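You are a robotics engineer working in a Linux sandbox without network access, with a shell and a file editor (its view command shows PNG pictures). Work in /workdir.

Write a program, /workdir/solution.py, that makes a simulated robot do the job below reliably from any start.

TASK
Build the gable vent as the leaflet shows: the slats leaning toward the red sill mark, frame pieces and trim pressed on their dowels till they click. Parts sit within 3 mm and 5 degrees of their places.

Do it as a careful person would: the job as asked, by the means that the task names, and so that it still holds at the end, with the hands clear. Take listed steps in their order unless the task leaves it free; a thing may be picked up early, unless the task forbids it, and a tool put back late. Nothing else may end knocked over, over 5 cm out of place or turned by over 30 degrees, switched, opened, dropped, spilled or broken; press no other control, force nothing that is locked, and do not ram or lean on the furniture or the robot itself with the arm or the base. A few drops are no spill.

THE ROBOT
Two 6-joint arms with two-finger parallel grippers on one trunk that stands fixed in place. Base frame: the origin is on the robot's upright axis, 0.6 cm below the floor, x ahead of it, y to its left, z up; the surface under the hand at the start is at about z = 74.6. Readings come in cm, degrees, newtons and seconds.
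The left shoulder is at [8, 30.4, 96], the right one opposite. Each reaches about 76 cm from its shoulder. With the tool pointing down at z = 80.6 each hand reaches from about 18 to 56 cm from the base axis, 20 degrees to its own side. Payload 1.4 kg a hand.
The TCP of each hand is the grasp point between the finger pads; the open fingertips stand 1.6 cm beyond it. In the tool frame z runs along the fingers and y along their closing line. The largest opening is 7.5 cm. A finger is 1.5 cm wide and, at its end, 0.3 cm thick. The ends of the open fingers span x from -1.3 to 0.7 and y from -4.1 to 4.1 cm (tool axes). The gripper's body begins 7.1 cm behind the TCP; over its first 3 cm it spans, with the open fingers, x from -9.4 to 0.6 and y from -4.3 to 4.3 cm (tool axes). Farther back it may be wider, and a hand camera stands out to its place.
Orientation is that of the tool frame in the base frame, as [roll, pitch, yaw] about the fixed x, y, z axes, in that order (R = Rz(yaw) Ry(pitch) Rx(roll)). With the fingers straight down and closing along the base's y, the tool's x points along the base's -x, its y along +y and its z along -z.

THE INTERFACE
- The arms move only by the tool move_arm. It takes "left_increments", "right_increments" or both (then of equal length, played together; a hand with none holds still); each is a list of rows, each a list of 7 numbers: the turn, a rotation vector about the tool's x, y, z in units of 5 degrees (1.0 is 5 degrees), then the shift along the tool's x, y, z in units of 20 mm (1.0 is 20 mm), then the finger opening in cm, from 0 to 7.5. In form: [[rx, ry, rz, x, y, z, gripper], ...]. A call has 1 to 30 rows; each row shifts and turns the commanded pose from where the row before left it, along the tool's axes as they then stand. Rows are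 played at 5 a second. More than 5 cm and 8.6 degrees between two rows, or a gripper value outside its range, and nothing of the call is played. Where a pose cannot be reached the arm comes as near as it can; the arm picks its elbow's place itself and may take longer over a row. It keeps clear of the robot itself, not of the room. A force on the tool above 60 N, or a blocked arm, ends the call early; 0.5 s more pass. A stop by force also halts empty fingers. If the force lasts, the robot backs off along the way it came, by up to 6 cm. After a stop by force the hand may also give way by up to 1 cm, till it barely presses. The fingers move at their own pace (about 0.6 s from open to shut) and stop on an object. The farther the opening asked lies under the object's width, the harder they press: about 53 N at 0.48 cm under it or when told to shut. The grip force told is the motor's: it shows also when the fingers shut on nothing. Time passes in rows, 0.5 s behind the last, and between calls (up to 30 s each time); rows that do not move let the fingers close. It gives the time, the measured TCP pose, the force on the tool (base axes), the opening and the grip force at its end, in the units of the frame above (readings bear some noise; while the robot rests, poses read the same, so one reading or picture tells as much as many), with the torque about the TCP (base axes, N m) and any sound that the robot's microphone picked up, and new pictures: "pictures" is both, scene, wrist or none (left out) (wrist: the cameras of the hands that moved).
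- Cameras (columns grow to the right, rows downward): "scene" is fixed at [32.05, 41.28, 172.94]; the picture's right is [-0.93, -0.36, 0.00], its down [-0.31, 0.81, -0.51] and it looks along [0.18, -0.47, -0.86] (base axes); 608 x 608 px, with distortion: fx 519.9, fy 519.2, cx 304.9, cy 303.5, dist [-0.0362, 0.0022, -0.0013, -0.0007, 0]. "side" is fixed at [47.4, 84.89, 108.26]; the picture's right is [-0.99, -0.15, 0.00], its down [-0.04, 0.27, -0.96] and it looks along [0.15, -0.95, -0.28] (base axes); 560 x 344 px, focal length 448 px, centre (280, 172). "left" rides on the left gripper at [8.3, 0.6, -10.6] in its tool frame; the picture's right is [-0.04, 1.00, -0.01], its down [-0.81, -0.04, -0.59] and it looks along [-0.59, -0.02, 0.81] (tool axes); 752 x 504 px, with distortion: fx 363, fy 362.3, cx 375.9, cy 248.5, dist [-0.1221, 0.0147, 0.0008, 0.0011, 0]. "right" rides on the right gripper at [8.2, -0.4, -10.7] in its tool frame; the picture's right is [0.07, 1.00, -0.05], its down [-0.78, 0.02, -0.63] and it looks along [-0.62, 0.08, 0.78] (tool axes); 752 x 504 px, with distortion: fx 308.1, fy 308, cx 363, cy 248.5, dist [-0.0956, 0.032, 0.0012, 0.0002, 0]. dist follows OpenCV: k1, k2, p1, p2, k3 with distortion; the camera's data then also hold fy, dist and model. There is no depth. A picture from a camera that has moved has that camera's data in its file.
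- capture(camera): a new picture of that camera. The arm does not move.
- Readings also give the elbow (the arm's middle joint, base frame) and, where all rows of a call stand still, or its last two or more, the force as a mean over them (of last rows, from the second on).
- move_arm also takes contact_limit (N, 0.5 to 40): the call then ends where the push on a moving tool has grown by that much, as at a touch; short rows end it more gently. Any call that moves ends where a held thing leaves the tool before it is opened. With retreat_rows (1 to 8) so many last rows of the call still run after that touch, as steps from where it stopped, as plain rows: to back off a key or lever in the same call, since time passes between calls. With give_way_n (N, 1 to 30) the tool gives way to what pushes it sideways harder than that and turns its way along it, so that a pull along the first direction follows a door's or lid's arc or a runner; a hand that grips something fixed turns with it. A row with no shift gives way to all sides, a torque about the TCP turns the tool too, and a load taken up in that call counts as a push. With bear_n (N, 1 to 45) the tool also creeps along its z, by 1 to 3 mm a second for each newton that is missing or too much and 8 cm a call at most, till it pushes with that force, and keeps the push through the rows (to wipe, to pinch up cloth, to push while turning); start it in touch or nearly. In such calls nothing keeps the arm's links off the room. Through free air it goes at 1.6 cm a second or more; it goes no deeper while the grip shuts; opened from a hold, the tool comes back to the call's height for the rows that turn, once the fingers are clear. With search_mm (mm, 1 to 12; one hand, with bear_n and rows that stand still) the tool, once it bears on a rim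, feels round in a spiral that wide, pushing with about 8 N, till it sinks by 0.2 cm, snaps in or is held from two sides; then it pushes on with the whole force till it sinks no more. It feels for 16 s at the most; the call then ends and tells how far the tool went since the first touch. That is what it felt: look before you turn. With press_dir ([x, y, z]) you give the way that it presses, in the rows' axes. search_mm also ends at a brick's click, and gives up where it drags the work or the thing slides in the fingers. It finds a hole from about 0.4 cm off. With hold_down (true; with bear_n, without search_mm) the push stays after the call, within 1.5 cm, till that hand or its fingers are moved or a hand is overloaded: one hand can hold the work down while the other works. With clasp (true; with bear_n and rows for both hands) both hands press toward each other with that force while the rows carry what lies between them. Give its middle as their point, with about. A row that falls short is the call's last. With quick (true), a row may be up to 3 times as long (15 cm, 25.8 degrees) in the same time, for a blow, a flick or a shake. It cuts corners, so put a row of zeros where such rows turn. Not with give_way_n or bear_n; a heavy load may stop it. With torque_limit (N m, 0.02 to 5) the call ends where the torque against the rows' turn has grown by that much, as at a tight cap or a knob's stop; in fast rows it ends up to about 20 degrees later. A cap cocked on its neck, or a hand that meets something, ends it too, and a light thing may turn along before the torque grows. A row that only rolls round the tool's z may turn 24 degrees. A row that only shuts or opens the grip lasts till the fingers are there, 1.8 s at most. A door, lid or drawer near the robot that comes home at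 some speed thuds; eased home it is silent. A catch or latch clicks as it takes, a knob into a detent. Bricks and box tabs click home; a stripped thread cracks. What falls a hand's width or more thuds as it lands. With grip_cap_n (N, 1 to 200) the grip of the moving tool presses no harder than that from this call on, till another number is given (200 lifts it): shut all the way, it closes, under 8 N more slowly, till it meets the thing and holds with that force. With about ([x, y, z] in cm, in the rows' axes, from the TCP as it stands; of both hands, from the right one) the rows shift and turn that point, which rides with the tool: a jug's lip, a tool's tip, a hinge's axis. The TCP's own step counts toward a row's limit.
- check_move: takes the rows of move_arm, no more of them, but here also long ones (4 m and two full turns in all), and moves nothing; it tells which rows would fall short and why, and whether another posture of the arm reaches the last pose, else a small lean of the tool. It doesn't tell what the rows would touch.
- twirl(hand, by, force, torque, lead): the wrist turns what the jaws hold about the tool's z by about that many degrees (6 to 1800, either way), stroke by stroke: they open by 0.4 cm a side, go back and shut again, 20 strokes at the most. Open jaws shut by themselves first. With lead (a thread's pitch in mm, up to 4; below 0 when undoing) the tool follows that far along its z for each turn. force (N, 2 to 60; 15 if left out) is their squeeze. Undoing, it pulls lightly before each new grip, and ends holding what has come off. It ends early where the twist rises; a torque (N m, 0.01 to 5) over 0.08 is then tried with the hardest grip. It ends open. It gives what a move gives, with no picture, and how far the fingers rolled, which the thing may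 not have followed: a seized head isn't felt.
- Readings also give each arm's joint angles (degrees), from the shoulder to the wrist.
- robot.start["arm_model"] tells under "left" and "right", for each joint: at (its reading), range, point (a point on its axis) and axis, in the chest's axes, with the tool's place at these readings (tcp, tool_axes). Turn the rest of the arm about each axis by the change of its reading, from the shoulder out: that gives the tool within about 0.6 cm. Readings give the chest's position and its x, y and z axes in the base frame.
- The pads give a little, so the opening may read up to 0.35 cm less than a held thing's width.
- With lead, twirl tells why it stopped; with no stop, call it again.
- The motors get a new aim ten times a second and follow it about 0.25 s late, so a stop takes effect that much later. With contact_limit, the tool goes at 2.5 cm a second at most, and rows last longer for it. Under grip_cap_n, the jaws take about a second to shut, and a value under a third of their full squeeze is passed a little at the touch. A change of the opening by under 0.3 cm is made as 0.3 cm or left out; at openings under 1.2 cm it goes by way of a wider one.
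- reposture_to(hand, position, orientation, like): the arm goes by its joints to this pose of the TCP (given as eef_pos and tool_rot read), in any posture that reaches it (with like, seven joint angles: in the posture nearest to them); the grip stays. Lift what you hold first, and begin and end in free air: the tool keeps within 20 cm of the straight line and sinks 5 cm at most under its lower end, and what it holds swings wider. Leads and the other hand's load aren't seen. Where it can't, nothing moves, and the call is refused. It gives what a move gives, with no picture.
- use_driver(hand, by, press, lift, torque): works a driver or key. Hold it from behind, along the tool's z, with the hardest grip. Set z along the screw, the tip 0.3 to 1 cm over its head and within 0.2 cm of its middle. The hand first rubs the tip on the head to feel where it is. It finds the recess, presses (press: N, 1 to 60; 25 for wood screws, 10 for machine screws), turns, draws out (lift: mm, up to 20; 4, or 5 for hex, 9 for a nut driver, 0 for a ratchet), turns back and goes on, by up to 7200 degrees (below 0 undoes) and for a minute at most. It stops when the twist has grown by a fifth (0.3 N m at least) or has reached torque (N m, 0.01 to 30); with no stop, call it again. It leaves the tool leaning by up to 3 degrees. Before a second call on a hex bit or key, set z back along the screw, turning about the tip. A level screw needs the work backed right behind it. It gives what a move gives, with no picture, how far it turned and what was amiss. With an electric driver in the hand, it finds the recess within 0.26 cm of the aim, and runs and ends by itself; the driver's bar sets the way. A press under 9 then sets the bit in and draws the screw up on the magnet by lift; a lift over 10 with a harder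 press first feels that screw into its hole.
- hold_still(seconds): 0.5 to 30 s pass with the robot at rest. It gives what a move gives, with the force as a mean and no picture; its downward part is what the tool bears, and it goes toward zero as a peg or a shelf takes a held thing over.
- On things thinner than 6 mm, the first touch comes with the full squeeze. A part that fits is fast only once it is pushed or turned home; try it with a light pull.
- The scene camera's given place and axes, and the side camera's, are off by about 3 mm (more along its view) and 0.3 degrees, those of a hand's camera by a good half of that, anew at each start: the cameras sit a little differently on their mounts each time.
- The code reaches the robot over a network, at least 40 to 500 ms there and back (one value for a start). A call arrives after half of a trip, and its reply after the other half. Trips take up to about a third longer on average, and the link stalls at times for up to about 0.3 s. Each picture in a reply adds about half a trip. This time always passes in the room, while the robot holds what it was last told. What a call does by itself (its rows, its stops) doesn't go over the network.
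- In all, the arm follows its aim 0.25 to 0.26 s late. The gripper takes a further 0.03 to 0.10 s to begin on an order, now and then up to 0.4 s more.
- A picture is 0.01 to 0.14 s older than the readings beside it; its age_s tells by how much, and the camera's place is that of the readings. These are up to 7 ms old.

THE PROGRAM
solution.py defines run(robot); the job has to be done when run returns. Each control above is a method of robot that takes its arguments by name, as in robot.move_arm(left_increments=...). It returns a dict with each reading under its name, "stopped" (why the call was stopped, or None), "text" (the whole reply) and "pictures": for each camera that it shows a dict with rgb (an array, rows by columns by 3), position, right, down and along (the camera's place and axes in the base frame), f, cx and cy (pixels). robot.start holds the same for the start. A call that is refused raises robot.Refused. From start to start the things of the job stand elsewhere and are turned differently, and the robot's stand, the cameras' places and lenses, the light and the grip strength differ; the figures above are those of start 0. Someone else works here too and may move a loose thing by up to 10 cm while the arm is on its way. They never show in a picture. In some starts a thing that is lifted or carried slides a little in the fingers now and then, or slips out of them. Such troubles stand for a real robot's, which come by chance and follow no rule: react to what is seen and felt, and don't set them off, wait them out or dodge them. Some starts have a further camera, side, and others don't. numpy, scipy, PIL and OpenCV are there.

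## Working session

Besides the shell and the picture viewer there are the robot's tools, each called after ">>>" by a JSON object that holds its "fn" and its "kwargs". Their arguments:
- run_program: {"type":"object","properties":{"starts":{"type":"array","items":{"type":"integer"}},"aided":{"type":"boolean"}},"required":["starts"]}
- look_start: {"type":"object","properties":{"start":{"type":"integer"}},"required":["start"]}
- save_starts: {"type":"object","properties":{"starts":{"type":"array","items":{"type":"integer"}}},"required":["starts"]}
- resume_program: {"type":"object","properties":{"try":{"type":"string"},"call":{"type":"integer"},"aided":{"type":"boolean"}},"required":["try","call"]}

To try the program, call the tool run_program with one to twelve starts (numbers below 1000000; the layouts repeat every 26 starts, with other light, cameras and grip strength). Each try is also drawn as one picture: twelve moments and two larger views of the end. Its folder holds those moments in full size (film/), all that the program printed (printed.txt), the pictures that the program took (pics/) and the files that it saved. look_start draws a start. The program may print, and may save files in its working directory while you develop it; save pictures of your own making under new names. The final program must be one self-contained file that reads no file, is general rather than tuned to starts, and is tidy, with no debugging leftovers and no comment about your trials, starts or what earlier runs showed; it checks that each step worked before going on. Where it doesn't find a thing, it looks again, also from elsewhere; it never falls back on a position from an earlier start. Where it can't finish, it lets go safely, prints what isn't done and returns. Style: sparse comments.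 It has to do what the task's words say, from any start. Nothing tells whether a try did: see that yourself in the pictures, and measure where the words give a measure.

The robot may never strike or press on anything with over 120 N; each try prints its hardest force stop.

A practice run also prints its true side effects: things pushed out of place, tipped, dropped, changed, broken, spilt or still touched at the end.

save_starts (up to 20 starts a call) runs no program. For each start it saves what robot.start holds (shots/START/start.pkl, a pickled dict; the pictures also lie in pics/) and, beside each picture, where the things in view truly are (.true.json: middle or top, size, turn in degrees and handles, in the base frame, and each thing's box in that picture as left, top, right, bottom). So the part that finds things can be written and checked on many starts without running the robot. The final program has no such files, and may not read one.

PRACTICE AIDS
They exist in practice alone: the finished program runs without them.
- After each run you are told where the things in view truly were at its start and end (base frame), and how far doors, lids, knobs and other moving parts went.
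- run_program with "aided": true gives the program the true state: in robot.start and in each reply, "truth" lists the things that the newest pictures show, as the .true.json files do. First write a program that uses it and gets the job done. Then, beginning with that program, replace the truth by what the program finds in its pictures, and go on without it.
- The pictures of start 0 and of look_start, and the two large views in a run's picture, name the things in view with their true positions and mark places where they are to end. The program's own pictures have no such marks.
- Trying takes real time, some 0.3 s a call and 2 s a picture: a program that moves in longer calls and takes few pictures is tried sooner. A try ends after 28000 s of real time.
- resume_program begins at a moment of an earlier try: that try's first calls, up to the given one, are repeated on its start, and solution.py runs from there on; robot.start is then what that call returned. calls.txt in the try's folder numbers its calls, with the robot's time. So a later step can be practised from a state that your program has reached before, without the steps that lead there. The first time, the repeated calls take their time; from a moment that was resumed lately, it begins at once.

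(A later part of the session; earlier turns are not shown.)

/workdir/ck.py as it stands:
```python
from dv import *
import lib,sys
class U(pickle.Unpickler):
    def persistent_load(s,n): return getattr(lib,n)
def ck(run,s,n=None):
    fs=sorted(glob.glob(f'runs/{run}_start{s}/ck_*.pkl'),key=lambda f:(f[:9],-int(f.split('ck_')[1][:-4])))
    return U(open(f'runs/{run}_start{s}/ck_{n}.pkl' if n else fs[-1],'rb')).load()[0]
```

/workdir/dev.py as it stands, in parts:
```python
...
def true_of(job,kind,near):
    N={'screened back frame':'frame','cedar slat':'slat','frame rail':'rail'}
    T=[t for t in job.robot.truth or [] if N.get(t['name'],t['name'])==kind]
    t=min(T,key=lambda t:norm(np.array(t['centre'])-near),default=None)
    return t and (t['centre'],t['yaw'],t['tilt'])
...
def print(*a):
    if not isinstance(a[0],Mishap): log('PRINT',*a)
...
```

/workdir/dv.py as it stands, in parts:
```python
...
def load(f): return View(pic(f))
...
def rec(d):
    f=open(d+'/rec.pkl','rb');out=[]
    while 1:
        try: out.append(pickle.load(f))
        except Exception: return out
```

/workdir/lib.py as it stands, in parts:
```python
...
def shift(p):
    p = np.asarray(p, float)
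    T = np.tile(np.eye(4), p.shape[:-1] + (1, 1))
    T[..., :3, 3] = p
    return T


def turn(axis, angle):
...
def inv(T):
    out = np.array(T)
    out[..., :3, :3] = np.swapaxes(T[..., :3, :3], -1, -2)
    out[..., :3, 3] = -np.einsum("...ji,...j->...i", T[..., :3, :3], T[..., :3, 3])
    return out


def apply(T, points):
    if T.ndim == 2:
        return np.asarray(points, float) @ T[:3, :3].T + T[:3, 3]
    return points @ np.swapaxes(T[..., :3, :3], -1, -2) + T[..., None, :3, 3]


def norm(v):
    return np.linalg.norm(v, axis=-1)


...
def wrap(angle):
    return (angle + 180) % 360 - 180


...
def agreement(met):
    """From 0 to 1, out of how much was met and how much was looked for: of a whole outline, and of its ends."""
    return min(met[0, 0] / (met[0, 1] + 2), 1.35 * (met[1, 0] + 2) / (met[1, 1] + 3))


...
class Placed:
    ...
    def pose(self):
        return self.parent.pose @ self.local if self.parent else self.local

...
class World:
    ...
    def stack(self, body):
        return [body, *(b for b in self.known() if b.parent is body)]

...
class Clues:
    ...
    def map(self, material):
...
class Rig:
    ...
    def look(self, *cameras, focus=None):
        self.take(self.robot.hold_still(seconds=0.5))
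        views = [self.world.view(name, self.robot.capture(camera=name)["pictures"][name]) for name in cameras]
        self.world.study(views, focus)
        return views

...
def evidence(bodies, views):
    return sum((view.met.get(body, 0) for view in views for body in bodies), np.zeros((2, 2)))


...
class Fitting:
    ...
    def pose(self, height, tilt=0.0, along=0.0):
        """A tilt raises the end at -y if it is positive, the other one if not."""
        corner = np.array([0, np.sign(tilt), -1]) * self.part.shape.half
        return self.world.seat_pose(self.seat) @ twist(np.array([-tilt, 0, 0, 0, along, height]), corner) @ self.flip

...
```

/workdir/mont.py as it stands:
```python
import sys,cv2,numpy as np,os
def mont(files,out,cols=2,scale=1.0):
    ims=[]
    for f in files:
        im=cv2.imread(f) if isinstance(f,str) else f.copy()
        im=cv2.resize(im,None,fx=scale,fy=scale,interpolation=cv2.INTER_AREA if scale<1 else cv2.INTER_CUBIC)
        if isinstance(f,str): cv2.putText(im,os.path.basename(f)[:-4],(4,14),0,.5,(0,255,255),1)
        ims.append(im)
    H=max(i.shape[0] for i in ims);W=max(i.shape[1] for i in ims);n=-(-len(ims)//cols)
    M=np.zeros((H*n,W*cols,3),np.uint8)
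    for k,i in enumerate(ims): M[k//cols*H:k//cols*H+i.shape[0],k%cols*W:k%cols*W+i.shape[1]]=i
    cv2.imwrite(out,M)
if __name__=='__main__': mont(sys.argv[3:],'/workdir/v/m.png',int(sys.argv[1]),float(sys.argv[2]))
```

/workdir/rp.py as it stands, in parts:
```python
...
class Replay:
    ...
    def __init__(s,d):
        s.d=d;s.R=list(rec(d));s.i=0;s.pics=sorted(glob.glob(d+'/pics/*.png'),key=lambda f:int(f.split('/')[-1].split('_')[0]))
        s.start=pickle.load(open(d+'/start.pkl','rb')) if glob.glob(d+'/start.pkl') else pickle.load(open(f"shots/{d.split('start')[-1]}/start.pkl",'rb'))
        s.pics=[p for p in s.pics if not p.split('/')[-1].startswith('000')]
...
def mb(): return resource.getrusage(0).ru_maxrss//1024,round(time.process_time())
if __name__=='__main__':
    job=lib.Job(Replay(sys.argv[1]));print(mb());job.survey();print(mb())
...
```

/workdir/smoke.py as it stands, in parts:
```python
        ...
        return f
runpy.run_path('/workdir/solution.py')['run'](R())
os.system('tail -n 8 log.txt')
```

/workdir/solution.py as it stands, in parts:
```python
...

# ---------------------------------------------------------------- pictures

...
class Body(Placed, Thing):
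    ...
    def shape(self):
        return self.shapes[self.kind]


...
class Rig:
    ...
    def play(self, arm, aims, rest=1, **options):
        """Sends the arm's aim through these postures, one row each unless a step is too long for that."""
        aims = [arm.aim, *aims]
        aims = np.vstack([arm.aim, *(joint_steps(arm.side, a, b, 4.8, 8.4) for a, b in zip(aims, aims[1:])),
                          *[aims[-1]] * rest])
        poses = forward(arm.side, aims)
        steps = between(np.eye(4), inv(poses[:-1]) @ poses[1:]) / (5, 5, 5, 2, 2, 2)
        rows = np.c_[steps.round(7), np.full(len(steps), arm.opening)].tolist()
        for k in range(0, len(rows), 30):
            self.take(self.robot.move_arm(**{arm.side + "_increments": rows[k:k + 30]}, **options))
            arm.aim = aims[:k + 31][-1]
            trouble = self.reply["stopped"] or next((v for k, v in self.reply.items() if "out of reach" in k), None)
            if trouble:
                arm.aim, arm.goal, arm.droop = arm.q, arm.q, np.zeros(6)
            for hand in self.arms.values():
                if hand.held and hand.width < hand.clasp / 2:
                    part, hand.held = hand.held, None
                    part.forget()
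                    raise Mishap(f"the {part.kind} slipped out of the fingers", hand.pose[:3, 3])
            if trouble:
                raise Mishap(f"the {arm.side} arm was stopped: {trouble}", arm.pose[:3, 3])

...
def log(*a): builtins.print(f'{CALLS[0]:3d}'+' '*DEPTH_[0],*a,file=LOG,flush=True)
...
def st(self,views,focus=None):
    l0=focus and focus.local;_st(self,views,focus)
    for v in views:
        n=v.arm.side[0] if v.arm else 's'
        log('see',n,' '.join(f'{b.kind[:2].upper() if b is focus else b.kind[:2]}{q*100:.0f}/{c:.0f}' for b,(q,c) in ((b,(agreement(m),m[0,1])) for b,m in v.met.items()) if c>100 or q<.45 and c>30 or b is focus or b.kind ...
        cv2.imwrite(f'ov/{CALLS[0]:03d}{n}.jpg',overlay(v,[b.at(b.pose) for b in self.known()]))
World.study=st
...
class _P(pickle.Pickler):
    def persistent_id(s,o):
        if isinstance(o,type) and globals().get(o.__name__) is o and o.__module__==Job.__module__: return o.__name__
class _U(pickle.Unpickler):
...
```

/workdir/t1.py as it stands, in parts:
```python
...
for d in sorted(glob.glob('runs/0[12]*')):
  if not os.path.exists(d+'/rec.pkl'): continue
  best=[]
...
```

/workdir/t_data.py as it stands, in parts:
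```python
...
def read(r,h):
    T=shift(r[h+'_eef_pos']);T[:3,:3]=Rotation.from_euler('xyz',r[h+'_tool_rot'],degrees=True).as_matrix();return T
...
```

View /workdir/v/m.png

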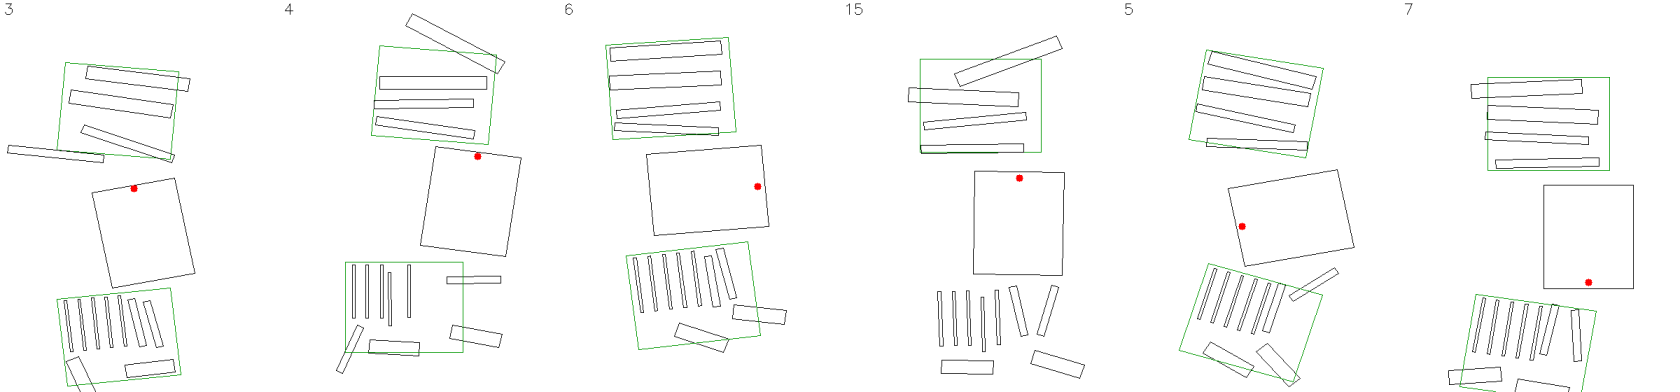

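```bash
cd /workdir && awk '$1>=262 && $1<=545' runs/026_start5/log.txt | grep -E 'offs|felt|close_on|seating|settle|MISH' | cut -c1-110 | tr -s ' ' | sed 's/settle/s/' | tr '\n' ';' | sed 's/; *\([0-9]*\) offs/\n\1 offs/g'; ./ov 026 5 2 0.8 $(ls runs/026_start5/ov | grep -E '^3[0-4]' | sed -n '3,4p;7,8p' | cut -d. -f1)
```

```text
263 seating 310.0 rel 0.0;267 close_on rail@[46 15 90] G(l c5.4 [-0.4 -0.7 3. 2.2 1. 0. 0. ]);274 s 0.07/0.13 in 2;277 s 0.12/0.15 in 2;284 seating 0.9 rel 0.0
289 offs [ 0.18 -0.35 7.12] [ 0.02 -0.35 6.99];290 s 0.12/0.12 in 0;294 s 0.08/0.1 in 1;296 felt [-0.01 -0.03 1.47] [-0.08 -0.03 1.38]
300 offs [0.19 0.36 1.71] [0.18 0.35 2.15];310 s 0.31/0.07 in 10;311 felt [0.15 0.26 1.22] [0.14 0.26 1.42]
315 offs [0.2 0.36 1.46] [0.24 0.35 1.84];325 s 0.50/0.07 in 10;326 felt [0.32 0.27 1.1 ] [0.35 0.27 1.29]
330 offs [0.36 0.23 1.25] [0.44 0.22 1.72];340 s 0.51/0.07 in 10;341 felt [0.12 0.37 0.93] [0.17 0.37 1.16]
345 offs [0.27 0.33 1.36] [0.36 0.32 1.87];355 s 0.65/0.07 in 10;356 felt [0.31 0.41 0.95] [0.26 0.41 1.17]
360 offs [0.45 0.27 1.25] [0.5 0.26 1.74];370 s 0.57/0.07 in 10;371 felt [0.13 0.46 0.85] [0.13 0.46 1.15]
375 offs [0.34 0.37 1.35] [0.4 0.36 1.83];385 s 0.61/0.07 in 10;386 felt [0.13 0.51 0.87] [0.14 0.51 1.1 ]
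390 offs [0.34 0.35 1.34] [0.4 0.34 1.81];400 s 0.42/0.07 in 10;401 felt [0.11 0.46 0.88] [0.05 0.46 1.07]
405 offs [0.33 0.39 1.4 ] [0.33 0.38 1.86];415 s 0.46/0.07 in 10;416 felt [0.07 0.45 0.85] [0.07 0.45 1.04]
420 offs [0.3 0.41 1.41] [0.33 0.4 1.85];430 s 0.61/0.07 in 10;431 felt [0.08 0.54 0.82] [0.08 0.53 1.1 ]
435 offs [0.35 0.44 1.38] [0.42 0.43 1.81];445 s 0.59/0.07 in 10;446 felt [0.09 0.58 0.75] [0.07 0.58 1.03]
450 offs [0.38 0.45 1.36] [0.42 0.44 1.78];460 s 0.64/0.07 in 10;461 felt [0.1 0.54 0.78] [0.09 0.54 1.06];466 MISHAP the sill rail doesn't go in;480 seating 1.4 rel 0.0
485 offs [0.91 0.32 5.1 ] [0.85 0.32 5.15];488 s 0.05/0.12 in 2;496 s 0.10/0.1 in 5;498 felt [0.28 0.1 1.26] [0.26 0.1 1.3 ]
502 offs [0.37 0.05 1.26] [0.28 0.05 1.3 ];505 s 0.05/0.07 in 3;506 felt [0.06 0. 1.08] [0.09 0. 1.09]
510 offs [0.11 0.03 1.17] [0.01 0.03 1.14];519 s 0.03/0.07 in 9;520 felt [-0.11 -0.06 0.24] [-0.12 -0.06 0.24]
524 offs [-0.13 -0.05 0.32] [-0.16 -0.05 0.24];536 s 0.06/0.12 in 2;545 close_on slat@[ 38 -29 78] G(r c3.0 [ 1. -0.4 4.3 2.4 1.1 0. -0. ]);
```

View /workdir/v/m.png

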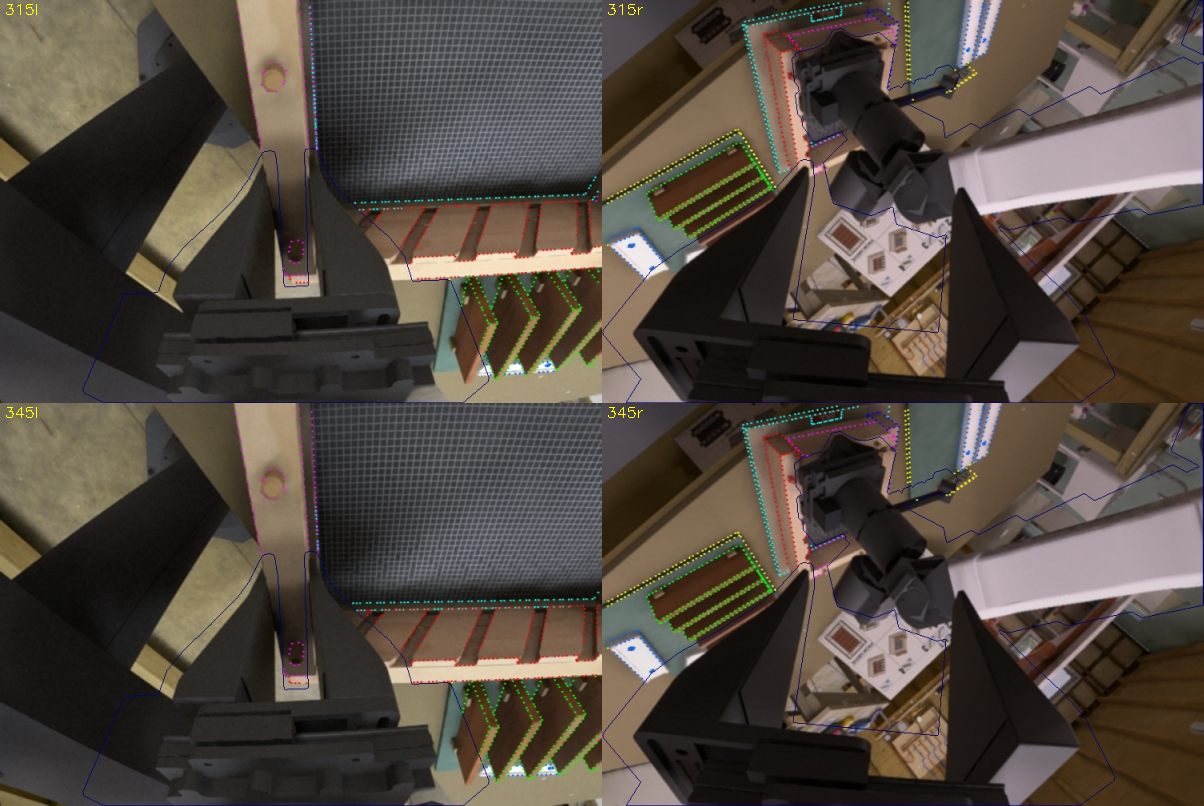

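```bash
cd /workdir && cat > tt.py <<'E'
# tt.py RUN START from to name : truth of the frame and of the named things near it (frame axes)
from dv import *
import sys
run,s,a,b,name=sys.argv[1:6];last=None
for c,n,k,r in rec(f'runs/{run}_start{s}'):
    if n=='capture' and int(a)<=c<=int(b):
        f=[t for t in r['truth'] if 'back frame' in t['name']]
        if not f: continue
        f=f[0];F=inv(shift(f['centre'])@turn('z',f['yaw']))
        o=f"{f['centre']} {f['yaw']} {f['tilt']} "+' '.join(f"{apply(F,t['centre'])}{wrap(t['yaw']-f['yaw']):.0f}/{t['tilt']}" for t in r['truth'] if name in t['name'] and norm(apply(F,t['centre']))<16)
        if o!=last: print(c,o)
        last=o
E
python3 tt.py 026 5 285 480 rail; awk '$1>=289 && $1<=330' runs/026_start5/log.txt | grep see
```

```text
288 [43.9, -5.6, 75.7] -116.0 0 [ 0.12 12.07  3.  ]179/0 [  0.28 -11.99  10.  ]-180/1
292 [43.9, -5.6, 75.7] -116.0 0 [ 0.12 12.07  3.  ]179/0 [  0.19 -12.26   8.5 ]179/4
299 [43.9, -5.6, 75.7] -116.0 0 [ 0.12 12.07  3.  ]179/0 [  0.01 -12.12   4.4 ]-180/0
314 [43.9, -5.6, 75.7] -116.0 0 [ 0.12 12.07  3.  ]179/0 [ -0.08 -12.16   4.1 ]-180/2
329 [43.9, -5.6, 75.7] -116.0 0 [ 0.12 12.07  3.  ]179/0 [  0.01 -12.12   4.1 ]-180/4
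344 [43.9, -5.6, 75.7] -116.0 0 [ 0.12 12.07  3.  ]179/0 [  0.01 -12.12   4.1 ]179/4
359 [43.9, -5.6, 75.7] -116.0 0 [ 0.12 12.07  3.  ]179/0 [ -0.03 -12.03   4.1 ]-180/4
434 [43.9, -5.6, 75.7] -116.0 0 [ 0.12 12.07  3.  ]179/0 [ -0.12 -12.07   4.1 ]-180/4
449 [43.9, -5.6, 75.7] -116.0 0 [ 0.12 12.07  3.  ]179/0 [ -0.12 -12.07   4.1 ]-180/5
464 [43.9, -5.6, 75.7] -116.0 0 [ 0.12 12.07  3.  ]179/0 [ -0.12 -12.07   4.1 ]-180/4
470 [47.5, -2.8, 75.7] -132.0 0 [-0.08 12.04  3.  ]-180/0
289   see l bo39/49 ri84/182 fr70/82 RA62/91 
289   see r fr64/147 RA72/43 [-0.25 -0.89  0.54 -0.   -0.05 -0.11]
293   see l ri85/190 fr76/67 bo41/35 RA64/92 
293   see r fr64/145 RA70/45 [-0.51 -0.09 -0.03 -0.01 -0.01 -0.05]
300   see l ri84/173 fr82/82 RA78/90 
300   see r fr60/123 RA38/26 [ 2.69 -2.43 -0.27  0.19  0.27  0.48]
315   see l ri80/177 fr80/50 RA77/91 
315   see r fr60/124 RA28/27 [ 0.52 -1.88 -0.07  0.08  0.02  0.01]
330   see l ri82/173 fr76/59 RA74/91 
330   see r fr62/121 RA29/27 [ 1.13 -0.61  0.    0.04  0.04  0.05]
```

```bash
cd /workdir && python3 -c "
import cv2,numpy as np
a=[cv2.resize(cv2.imread(f'runs/026_start5/ov/{n}.jpg')[0:380,270:470],None,fx=2.2,fy=2.2,interpolation=cv2.INTER_CUBIC) for n in ('284l','293l','300l')]
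cv2.imwrite('v/m.png',cv2.convertScaleAbs(np.hstack(a),alpha=1.7))"; awk '$1>=280 && $1<=284' runs/026_start5/log.txt | grep see
```

```text
284   see l bo67/104 RA65/91 
284   see s bo68/111 fr69/110 RA74/41 [ 0.27  0.62 -0.55 -0.02  0.    0.03]
```

View /workdir/v/m.png

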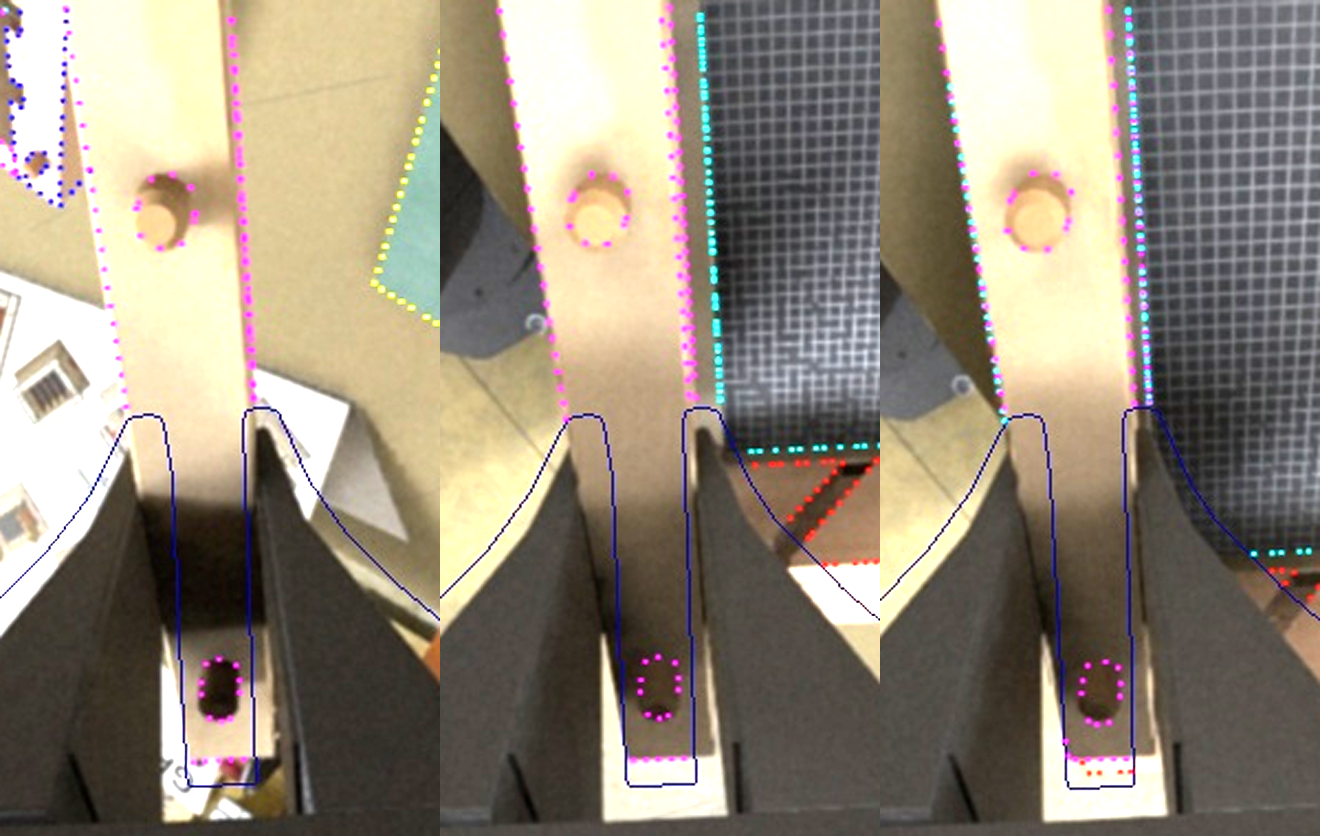

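```bash
cd /workdir && df -h . | tail -1; du -sh runs; awk '($1>=648 && $1<=723) || ($1>=866 && $1<=932)' runs/026_start5/log.txt | grep -E 'offs|felt|SL|TRACE|MISH' | sed 's/ \(bo\|sl\|lo\|sh\)[0-9][0-9/]*//g' | cut -c1-110 | tr -s ' ' | tr '\n' ';' | sed 's/; *\([0-9]*\) see l/\n\1 l/g'; echo; python3 tt.py 026 5 670 725 slat | cut -c1-200 | tail -4; ./ov 026 5 2 0.8 678l 678r 891l 891r
```

```text
/dev/vda        252G  7.8G   74G  10% /
6.1G	runs
648 TRACE True [ 0.02 0.03 -0.05 0.01 0.05 0.01];651 see r ri73/166 fr50/118 le79/103 SL79/81 ;651 see s fr53/67 SL72/41 [-0.69 -0.78 -0.32 -0. 0.11 -0.27]
656 l ra42/41 fr54/18 SL72/46 ;656 see r ra76/160 le70/140 fr65/136 SL76/81 [ 1.23 0.73 -0.12 0.05 -0.06 0.13];656 offs [0.1 0.14 8.33] [0.24 0.14 8.59]
661 l ra39/42 fr57/17 SL78/41 ;661 see r ra69/161 fr60/131 le65/123 SL77/82 [-0.47 0.05 0.04 0. -0.04 0.05];664 felt [ 0.07 -0.14 0.13] [ 0.09 -0.14 0.14]
668 l ra31/42 fr63/16 SL80/29 ;668 see r fr64/67 SL76/53 [ 0.29 0.01 0.04 -0.01 -0.07 0.04];668 offs [ 0.02 -0.14 0.22] [ 0.06 -0.14 0.3 ]
673 l ra40/42 fr52/15 SL87/55 ;673 see r ra73/157 fr63/130 le63/116 SL83/93 [-0.09 -0.6 0.01 0.03 -0. 0.23];673 felt [ 0.06 -0. 0.24] [ 0.06 -0. 0.22]
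677 l ri82/162 le69/149 fr57/34 SL69/120 [ 0.3 -0.45 0.17 0.01 -0. -0.07]
686 l ri81/147 le73/132 fr41/22 SL72/117 ;686 see r SL0/0 [0.3 0.16 0. 0.01 0.08 0.3 ];686 felt [0.1 0.1 0.4] [0.06 0.1 0.51]
689 l ri82/170 le77/121 fr64/80 SL83/121 [ 0.33 0.08 0. -0.01 0.04 -0.32]
698 l ri79/155 le80/121 fr58/70 SL64/120 ;698 see r SL0/0 [-0.53 0.29 -0.01 0.01 -0.02 0.47];698 felt [0.08 0.11 0.57] [0.04 0.11 0.64]
701 l le76/151 ri82/121 fr49/35 SL68/129 [-0.36 -0.17 0. -0.01 0.01 -0.18]
711 l le74/127 ri76/113 fr42/30 SL69/139 ;711 see r SL0/0 [-0. -0. 0. 0. 0. 0.];711 felt [0.08 0.1 0.43] [0.04 0.1 0.42]
714 l ri83/162 le70/152 fr57/33 SL80/124 [ 0.77 -0.54 0.03 0. 0.01 -0.01]
723 l ri80/142 le74/128 fr44/20 SL85/110 ;723 see r SL0/0 [-0.41 0.25 -0.01 0. 0.01 -0.14];723 felt [0.1 0.13 0.24] [0.06 0.13 0.31];723 MISHAP the slat 3 isn't home;869 see r ri72/166 fr49/100 SL62/86 ;869 see s fr56/64 SL68/44 [ 0.79 -0.03 -0.03 -0.02 -0.01 0.02]
874 l fr50/89 SL69/62 ;874 see r fr43/121 le55/116 ra72/129 SL47/85 [-0.5 -0.57 0.11 -0.03 0.06 -0. ];874 offs [-0.53 -0.21 9.1 ] [-0.4 -0.21 8.78]
881 l fr48/88 SL66/63 ;881 see r ra67/108 fr40/126 le61/122 SL46/86 [-0.19 -0.02 -0.03 -0. -0.02 -0. ];887 felt [-0.11 0.14 3. ] [-0.14 0.14 3.03]
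891 l fr47/85 SL63/25 ;891 see r fr46/131 ra65/116 le49/107 SL44/79 [ 0.32 -0.01 -0.07 -0. 0.02 -0.04];891 TRACE True [-0.2 -1.93 -0.19 0.25 -1.17 -0.77]
894 l fr51/85 SL35/32 ;894 see r fr47/130 ra66/116 le48/108 SL57/73 [-0.55 0.11 0.05 0. 0.12 -0.14];895 MISHAP the slat isn't where it should be;910 see r ri75/155 fr53/99 SL49/86 ;910 see s fr56/67 SL66/46 [ 1.38 1.04 0.31 -0.1 0.96 0.88]
915 l le73/106 fr54/64 SL60/87 ;915 see r ra73/130 fr44/122 le54/113 SL47/88 [-0.5 0.71 -0.16 -0.13 0.07 0.25];915 offs [-0.57 0.06 8.97] [-0.44 0.06 8.86]
920 l le75/104 fr59/71 SL61/62 ;920 see r fr41/128 le58/122 SL47/89 [ 0.12 -0.02 -0.05 -0.01 0.01 0. ];920 TRACE False [0. 0. 0. 0. 0. 0.];923 felt [-0.16 0.06 3. ] [-0.15 0.06 2.95]
927 l fr61/66 SL60/46 ;927 see r fr48/130 ra66/116 le45/106 SL44/77 [-0.16 0.02 0. -0.01 -0.05 -0.01];927 TRACE True [-0.81 -4.81 -0.06 0.44 1.58 -1.39]
930 l fr55/68 SL43/48 ;930 see r fr47/129 ra64/116 le46/107 SL60/52 [ 0.22 -0.23 0.06 0.01 0.02 -0.03];931 MISHAP the slat isn't where it should be;
672 [47.5, -2.8, 75.7] -132.0 0 [0.01 8.21 2.4 ]-180/35 [-0.07  4.11  2.4 ]-180/35 [0.  0.  2.4]-180/36
no 678l
no 678r
```

View /workdir/v/m.png

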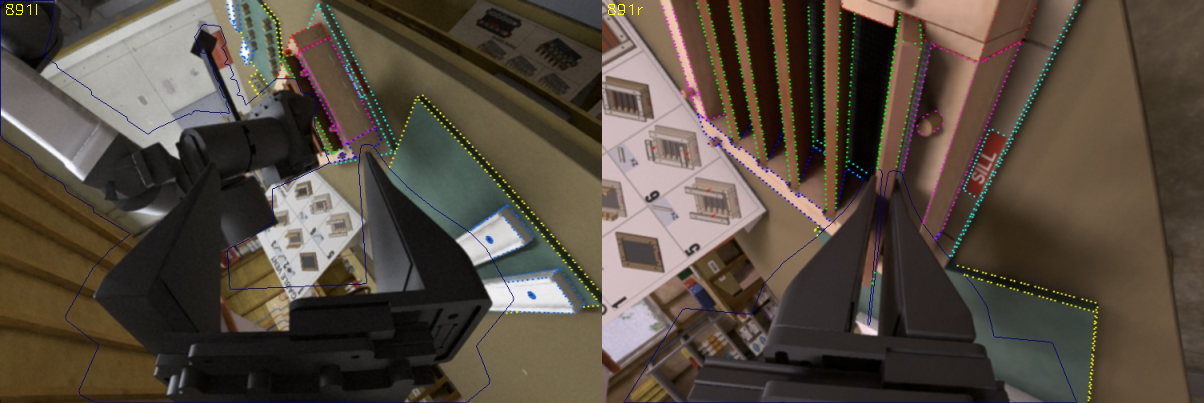

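```bash
cd /workdir && cat > hook.py <<'E'
import zlib,io
os.makedirs('st',exist_ok=True);_IN=[0]
def dumper(cls,n):
    f=getattr(cls,n)
    def w(self,*a,**k):
        if not _IN[0]:
            for arm in self.arms.values(): arm.lens.rgb=arm.lens.light=arm.lens.slopes=None
            r,p,self.robot,self.reply=self.robot,self.reply,None,None;b=io.BytesIO();_P(b).dump((self,n,a));self.robot,self.reply=r,p
            open(f'st/{CALLS[0]:04d}.z','wb').write(zlib.compress(b.getvalue(),1))
        _IN[0]+=1
        try: return f(self,*a,**k)
        finally: _IN[0]-=1
    setattr(cls,n,w)
dumper(Job,'check');dumper(Surveyor,'confirm')
E
cat > xr.py <<'E'
# exact replay of a recorded run, with the state dumps of hook.py
import sys,os,glob,json,pickle,numpy as np
from PIL import Image
def records(d):
    f=open(d+'/rec.pkl','rb');o=[]
    while True:
        try: o.append(pickle.load(f))
        except EOFError: return o
def picture(f):
    p=json.load(open(f[:-4]+'.json'));p['rgb']=np.array(Image.open(f).convert('RGB'));return p
class Exact:
    class Refused(Exception): pass
    def __init__(s,d):
        s.R=records(d);s.i=0;s.bad=0
        pics=[p for p in sorted(glob.glob(d+'/pics/*.png'),key=lambda f:int(f.split('/')[-1].split('_')[0])) if not p.split('/')[-1].startswith('000')]
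        s.pics=dict(zip([j for j,r in enumerate(s.R) if r[1]=='capture'],pics))
    def __getattr__(s,n):
        def f(**k):
            c,m,k0,r=s.R[s.i];assert m==n,(c,m,n)
            if n=='move_arm' and not s.bad and not all(np.shape(k[a])==np.shape(k0.get(a)) and np.allclose(k[a],k0[a],atol=1e-3) for a in k): s.bad=1;print('diverged at',c)
            if n=='capture': r={**r,'pictures':{k['camera']:picture(s.pics[s.i])}}
            s.i+=1;return r
        return f
if __name__=='__main__':
    d=os.path.abspath(sys.argv[1]);R=Exact(d);R.start=pickle.load(open(f"/workdir/shots/{d.split('start')[-1]}/start.pkl",'rb'))
    t='/tmp/xr_start'+d.split('start')[-1];os.makedirs(t,exist_ok=True);os.chdir(t)
    src=open(d+'/solution.py').read().replace("cv2.imwrite(f'ov","0 and cv2.imwrite(f'ov")+open('/workdir/hook.py').read()
    g={'__name__':'sol'};exec(compile(src,'sol','exec'),g);g['run'](R);os.system(f'rm -rf {d}/st; mv st {d}/; tail -n 2 log.txt')
E
export OMP_NUM_THREADS=1 OPENBLAS_NUM_THREADS=1; time (python3 xr.py runs/026_start5 & python3 xr.py runs/026_start1; wait)
```

```text
736 PRINT The vent is built.
736 END 123s 122cpu MB 307
1219 PRINT The vent is built.
1219 END 221s 221cpu MB 318
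real	3m41.909s
user	5m42.248s
sys	0m0.713s
```

```bash
cd /workdir && cat > bm.py <<'E'
# bm.py 'glob of run dirs' [every] [tag]: replays each dumped check/confirm with the current lib and compares with the truth
import os;os.environ['OMP_NUM_THREADS']=os.environ['OPENBLAS_NUM_THREADS']='1'
from ck import *
import zlib,io,xr,multiprocessing as mp
cv2.setNumThreads(1)
N={'screened back frame':'frame','cedar slat':'slat','frame rail':'rail'}
class Still:
    def __init__(s,E,i):
        s.h=E.R[i][3];s.p={};s.truth=[];i+=1
        while i<len(E.R) and E.R[i][1]=='capture': s.p[E.R[i][2]['camera']]=E.pics[i];s.truth+=E.R[i][3].get('truth') or [];i+=1
    def hold_still(s,**k): return s.h
    def capture(s,camera): return {'pictures':{camera:xr.picture(s.p[camera])}}
_E={}
def load(f):
    d=f.split('/st/')[0]
    if d not in _E: _E.clear();_E[d]=xr.Exact(d)
    job,n,a=U(io.BytesIO(zlib.decompress(open(f,'rb').read()))).load();job.robot=Still(_E[d],int(f[-6:-2]));return job,n,a
def mid(b,w): return apply(b.pose,Z*w.size*(.5 if len(b.shape.dowels) else 0))
def error(job,b):
    w=job.world;T=job.robot.truth
    tf=[t for t in T if N.get(t['name'])=='frame'];tb=min((t for t in T if N.get(t['name'],t['name'])==b.kind),key=lambda t:norm(t['centre']-b.middle),default=None)
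    if not tf or not tb: return np.full(4,np.nan)
    e=(mid(b,w)-mid(w.frame,w)-np.subtract(tb['centre'],tf[0]['centre']))@b.pose[:3,:3]
    return np.r_[e,np.degrees(np.arccos(min(1,abs(b.pose[2,2]))))-min(tb['tilt'],180-tb['tilt'])]
def one(f):
    job,n,a=load(f);b=a[0];vs=[];look=job.look
    job.look=lambda *c,**k:vs.append(look(*c,**k)) or vs[-1]
    e0=error(job,b);m=''
    try: getattr(job,n)(*a)
    except lib.Mishap as x: m=str(x)
    where='seated' if b.parent is job.world.frame else 'free' if b.parent is None else 'mount' if n=='check' else 'held'
    return f,b.kind.split()[-1],where,e0,error(job,b),m,lib.agreement(lib.evidence([b],vs[-1])),lib.agreement(lib.evidence(job.world.stack(job.world.frame),vs[-1])),len(vs)
def show(R):
    for k in sorted({r[1:3] for r in R if r[1]!='frame'}):
        S=[r for r in R if r[1:3]==k];E=np.array([r[4] for r in S if not r[5] and np.isfinite(r[4][0])]).reshape(-1,4);e=norm(E[:,:3])
        if len(e): print(f'{k[0]:5}{k[1]:7}{len(S):4d} bias',np.median(E,0),f'rms {np.sqrt(np.mean(np.minimum(e,.5)**2)):.3f} >.25:{(e>.25).sum()} >.4:{(e>.4).sum()} mis {sum(bool(r[5]) for r in S)} q',np.percentile([r[6] for r in S],(3,10,50)))
    print('stack q',np.percentile([r[7] for r in R if r[2] in('mount','seated')],(0,3,10,50)))
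    print(' '.join(r[0].split('start')[1].replace('/st/',':')[:-2]+r[1][0]+r[2][0]+(f'M{r[6]:.2f}' if r[5] else f'{norm(r[4][:3]):.2f}') for r in R if r[5] or norm(r[4][:3])>(.3 if r[2] in('mount','seated') else .5))[:1500])
if __name__=='__main__':
    fs=sorted(glob.glob(sys.argv[1]+'/st/*.z'))[::int(sys.argv[2]) if len(sys.argv)>2 else 1]
    with mp.Pool(2) as p: R=p.map(one,fs,20)
    pickle.dump(R,open(f'/tmp/bm_{sys.argv[3] if len(sys.argv)>3 else 0}.pkl','wb'));show(R)
E
export OMP_NUM_THREADS=1 OPENBLAS_NUM_THREADS=1; (python3 xr.py runs/026_start0; python3 xr.py runs/026_start2;  python3 xr.py runs/026_start7) >/dev/null & python3 xr.py runs/026_start6 >/dev/null; wait; ls runs/026*/st | wc -l
```

```text
725
```

```bash
cd /workdir && for f in runs/026_start6/st/*; do n=$(basename $f .z); [ $((10#$n)) -gt 660 ] && rm $f; done; time python3 bm.py 'runs/026_*' 1 base
```

```text
jamb free     13 bias [ 0.02 -0.04  0.05  0.12] rms 0.138 >.25:0 >.4:0 mis 0 q [0.75 0.76 0.8 ]
jamb held     24 bias [ 0.05 -0.02  0.05 -0.23] rms 0.133 >.25:1 >.4:0 mis 0 q [0.64 0.66 0.76]
jamb mount    39 bias [-0.03 -0.05  0.03  0.18] rms 0.107 >.25:0 >.4:0 mis 0 q [0.73 0.73 0.78]
jamb seated   36 bias [-0.01 -0.03  0.05  0.22] rms 0.095 >.25:0 >.4:0 mis 0 q [0.69 0.72 0.79]
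rail free     13 bias [ 0.01 -0.01  0.06  0.37] rms 0.137 >.25:0 >.4:0 mis 0 q [0.77 0.78 0.85]
rail held     22 bias [ 0.03 -0.03  0.08  0.  ] rms 0.175 >.25:1 >.4:1 mis 0 q [0.62 0.69 0.78]
rail mount    64 bias [-0.    0.03  0.05 -0.2 ] rms 0.235 >.25:12 >.4:12 mis 0 q [0.58 0.63 0.72]
rail seated   36 bias [ 0.   -0.02  0.04  0.22] rms 0.093 >.25:0 >.4:0 mis 0 q [0.61 0.7  0.76]
slat free     34 bias [0.01 0.03 0.07 0.3 ] rms 0.169 >.25:3 >.4:1 mis 0 q [0.62 0.65 0.81]
slat held     49 bias [0.02 0.01 0.13 0.54] rms 0.345 >.25:34 >.4:16 mis 0 q [0.52 0.61 0.76]
slat mount    98 bias [-0.03  0.    0.03 -0.28] rms 0.165 >.25:9 >.4:3 mis 2 q [0.5  0.57 0.76]
slat seated   37 bias [ 0.01  0.02  0.05 -0.23] rms 0.227 >.25:8 >.4:5 mis 0 q [0.65 0.68 0.8 ]
trim free     20 bias [-0.03 -0.03 -0.02  0.75] rms 0.182 >.25:2 >.4:0 mis 0 q [0.74 0.79 0.87]
trim held     30 bias [-0.03 -0.01  0.04  0.46] rms 0.225 >.25:8 >.4:3 mis 1 q [0.57 0.65 0.78]
trim mount    74 bias [-0.01 -0.02  0.04 -0.44] rms 0.124 >.25:1 >.4:0 mis 0 q [0.71 0.74 0.81]
trim seated   52 bias [-0.01 -0.01  0.03  0.29] rms 0.108 >.25:0 >.4:0 mis 0 q [0.71 0.78 0.83]
stack q [0.55 0.65 0.68 0.74]
0:0042ffM0.20 0:0380sh0.61 0:0460sh0.58 1:0392sh0.54 1:0660thM0.43 1:0675th0.85 2:0312sh0.58 2:0331sm1.54 2:0336ss0.30 2:0348sh0.69 2:0383sh0.80 2:0421sh0.54 5:0297rm0.63 5:0312rm0.62 5:0327rm0.55 5:0342rm0.65 5:0357rm0.56 5:0372rm0.61 5:0387rm0.60 5:0402rm0.66 5:0417rm0.67 5:0432rm0.64 5:0447rm0.65 5:0462rm0.65 5:0477rh0.89 5:0632sh0.59 5:0658sm0.34 5:0665sm0.35 5:0683ss0.51 5:0695ss0.66 5:0699ss0.48 5:0708ss0.48 5:0712ss0.48 5:0720ss0.35 5:0888sm1.33 5:0924smM0.41 5:0987smM0.43 5:1036sm0.32 5:1041sm1.02 7:0351sh1.42 7:0392sh0.74
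real	2m10.450s
user	4m14.701s
sys	0m1.046s
```

```bash
cd /workdir && wc -l src/*.py && ls
```

```text
   177 src/a_geometry.py
   189 src/b_shapes.py
   234 src/c_vision.py
   235 src/d_arm.py
   176 src/e_world.py
   218 src/f_finding.py
   456 src/g_plan.py
   120 src/h_motion.py
   101 src/i_survey.py
   330 src/j_job.py
  2236 total
__pycache__
ba.pkl
ba.py
bm.py
build.py
cam.py
ck.py
col.npy
col.py
dev.py
dv.py
ed.py
em.py
em2.py
em3.py
fr.py
hook.py
kin.py
lay.py
lb
lg
lib.py
mont.py
ov
pics
reg.pkl
reg.py
resume.txt
rp.py
runs
sg.py
shots
smoke.py
solution.py
src
start0
t1.py
t2.py
t3.py
t4.py
t_a.py
t_b.py
t_data.py
t_f.py
t_fric.py
t_r.py
t_s.py
tr.py
tt.py
v
xr.py
```

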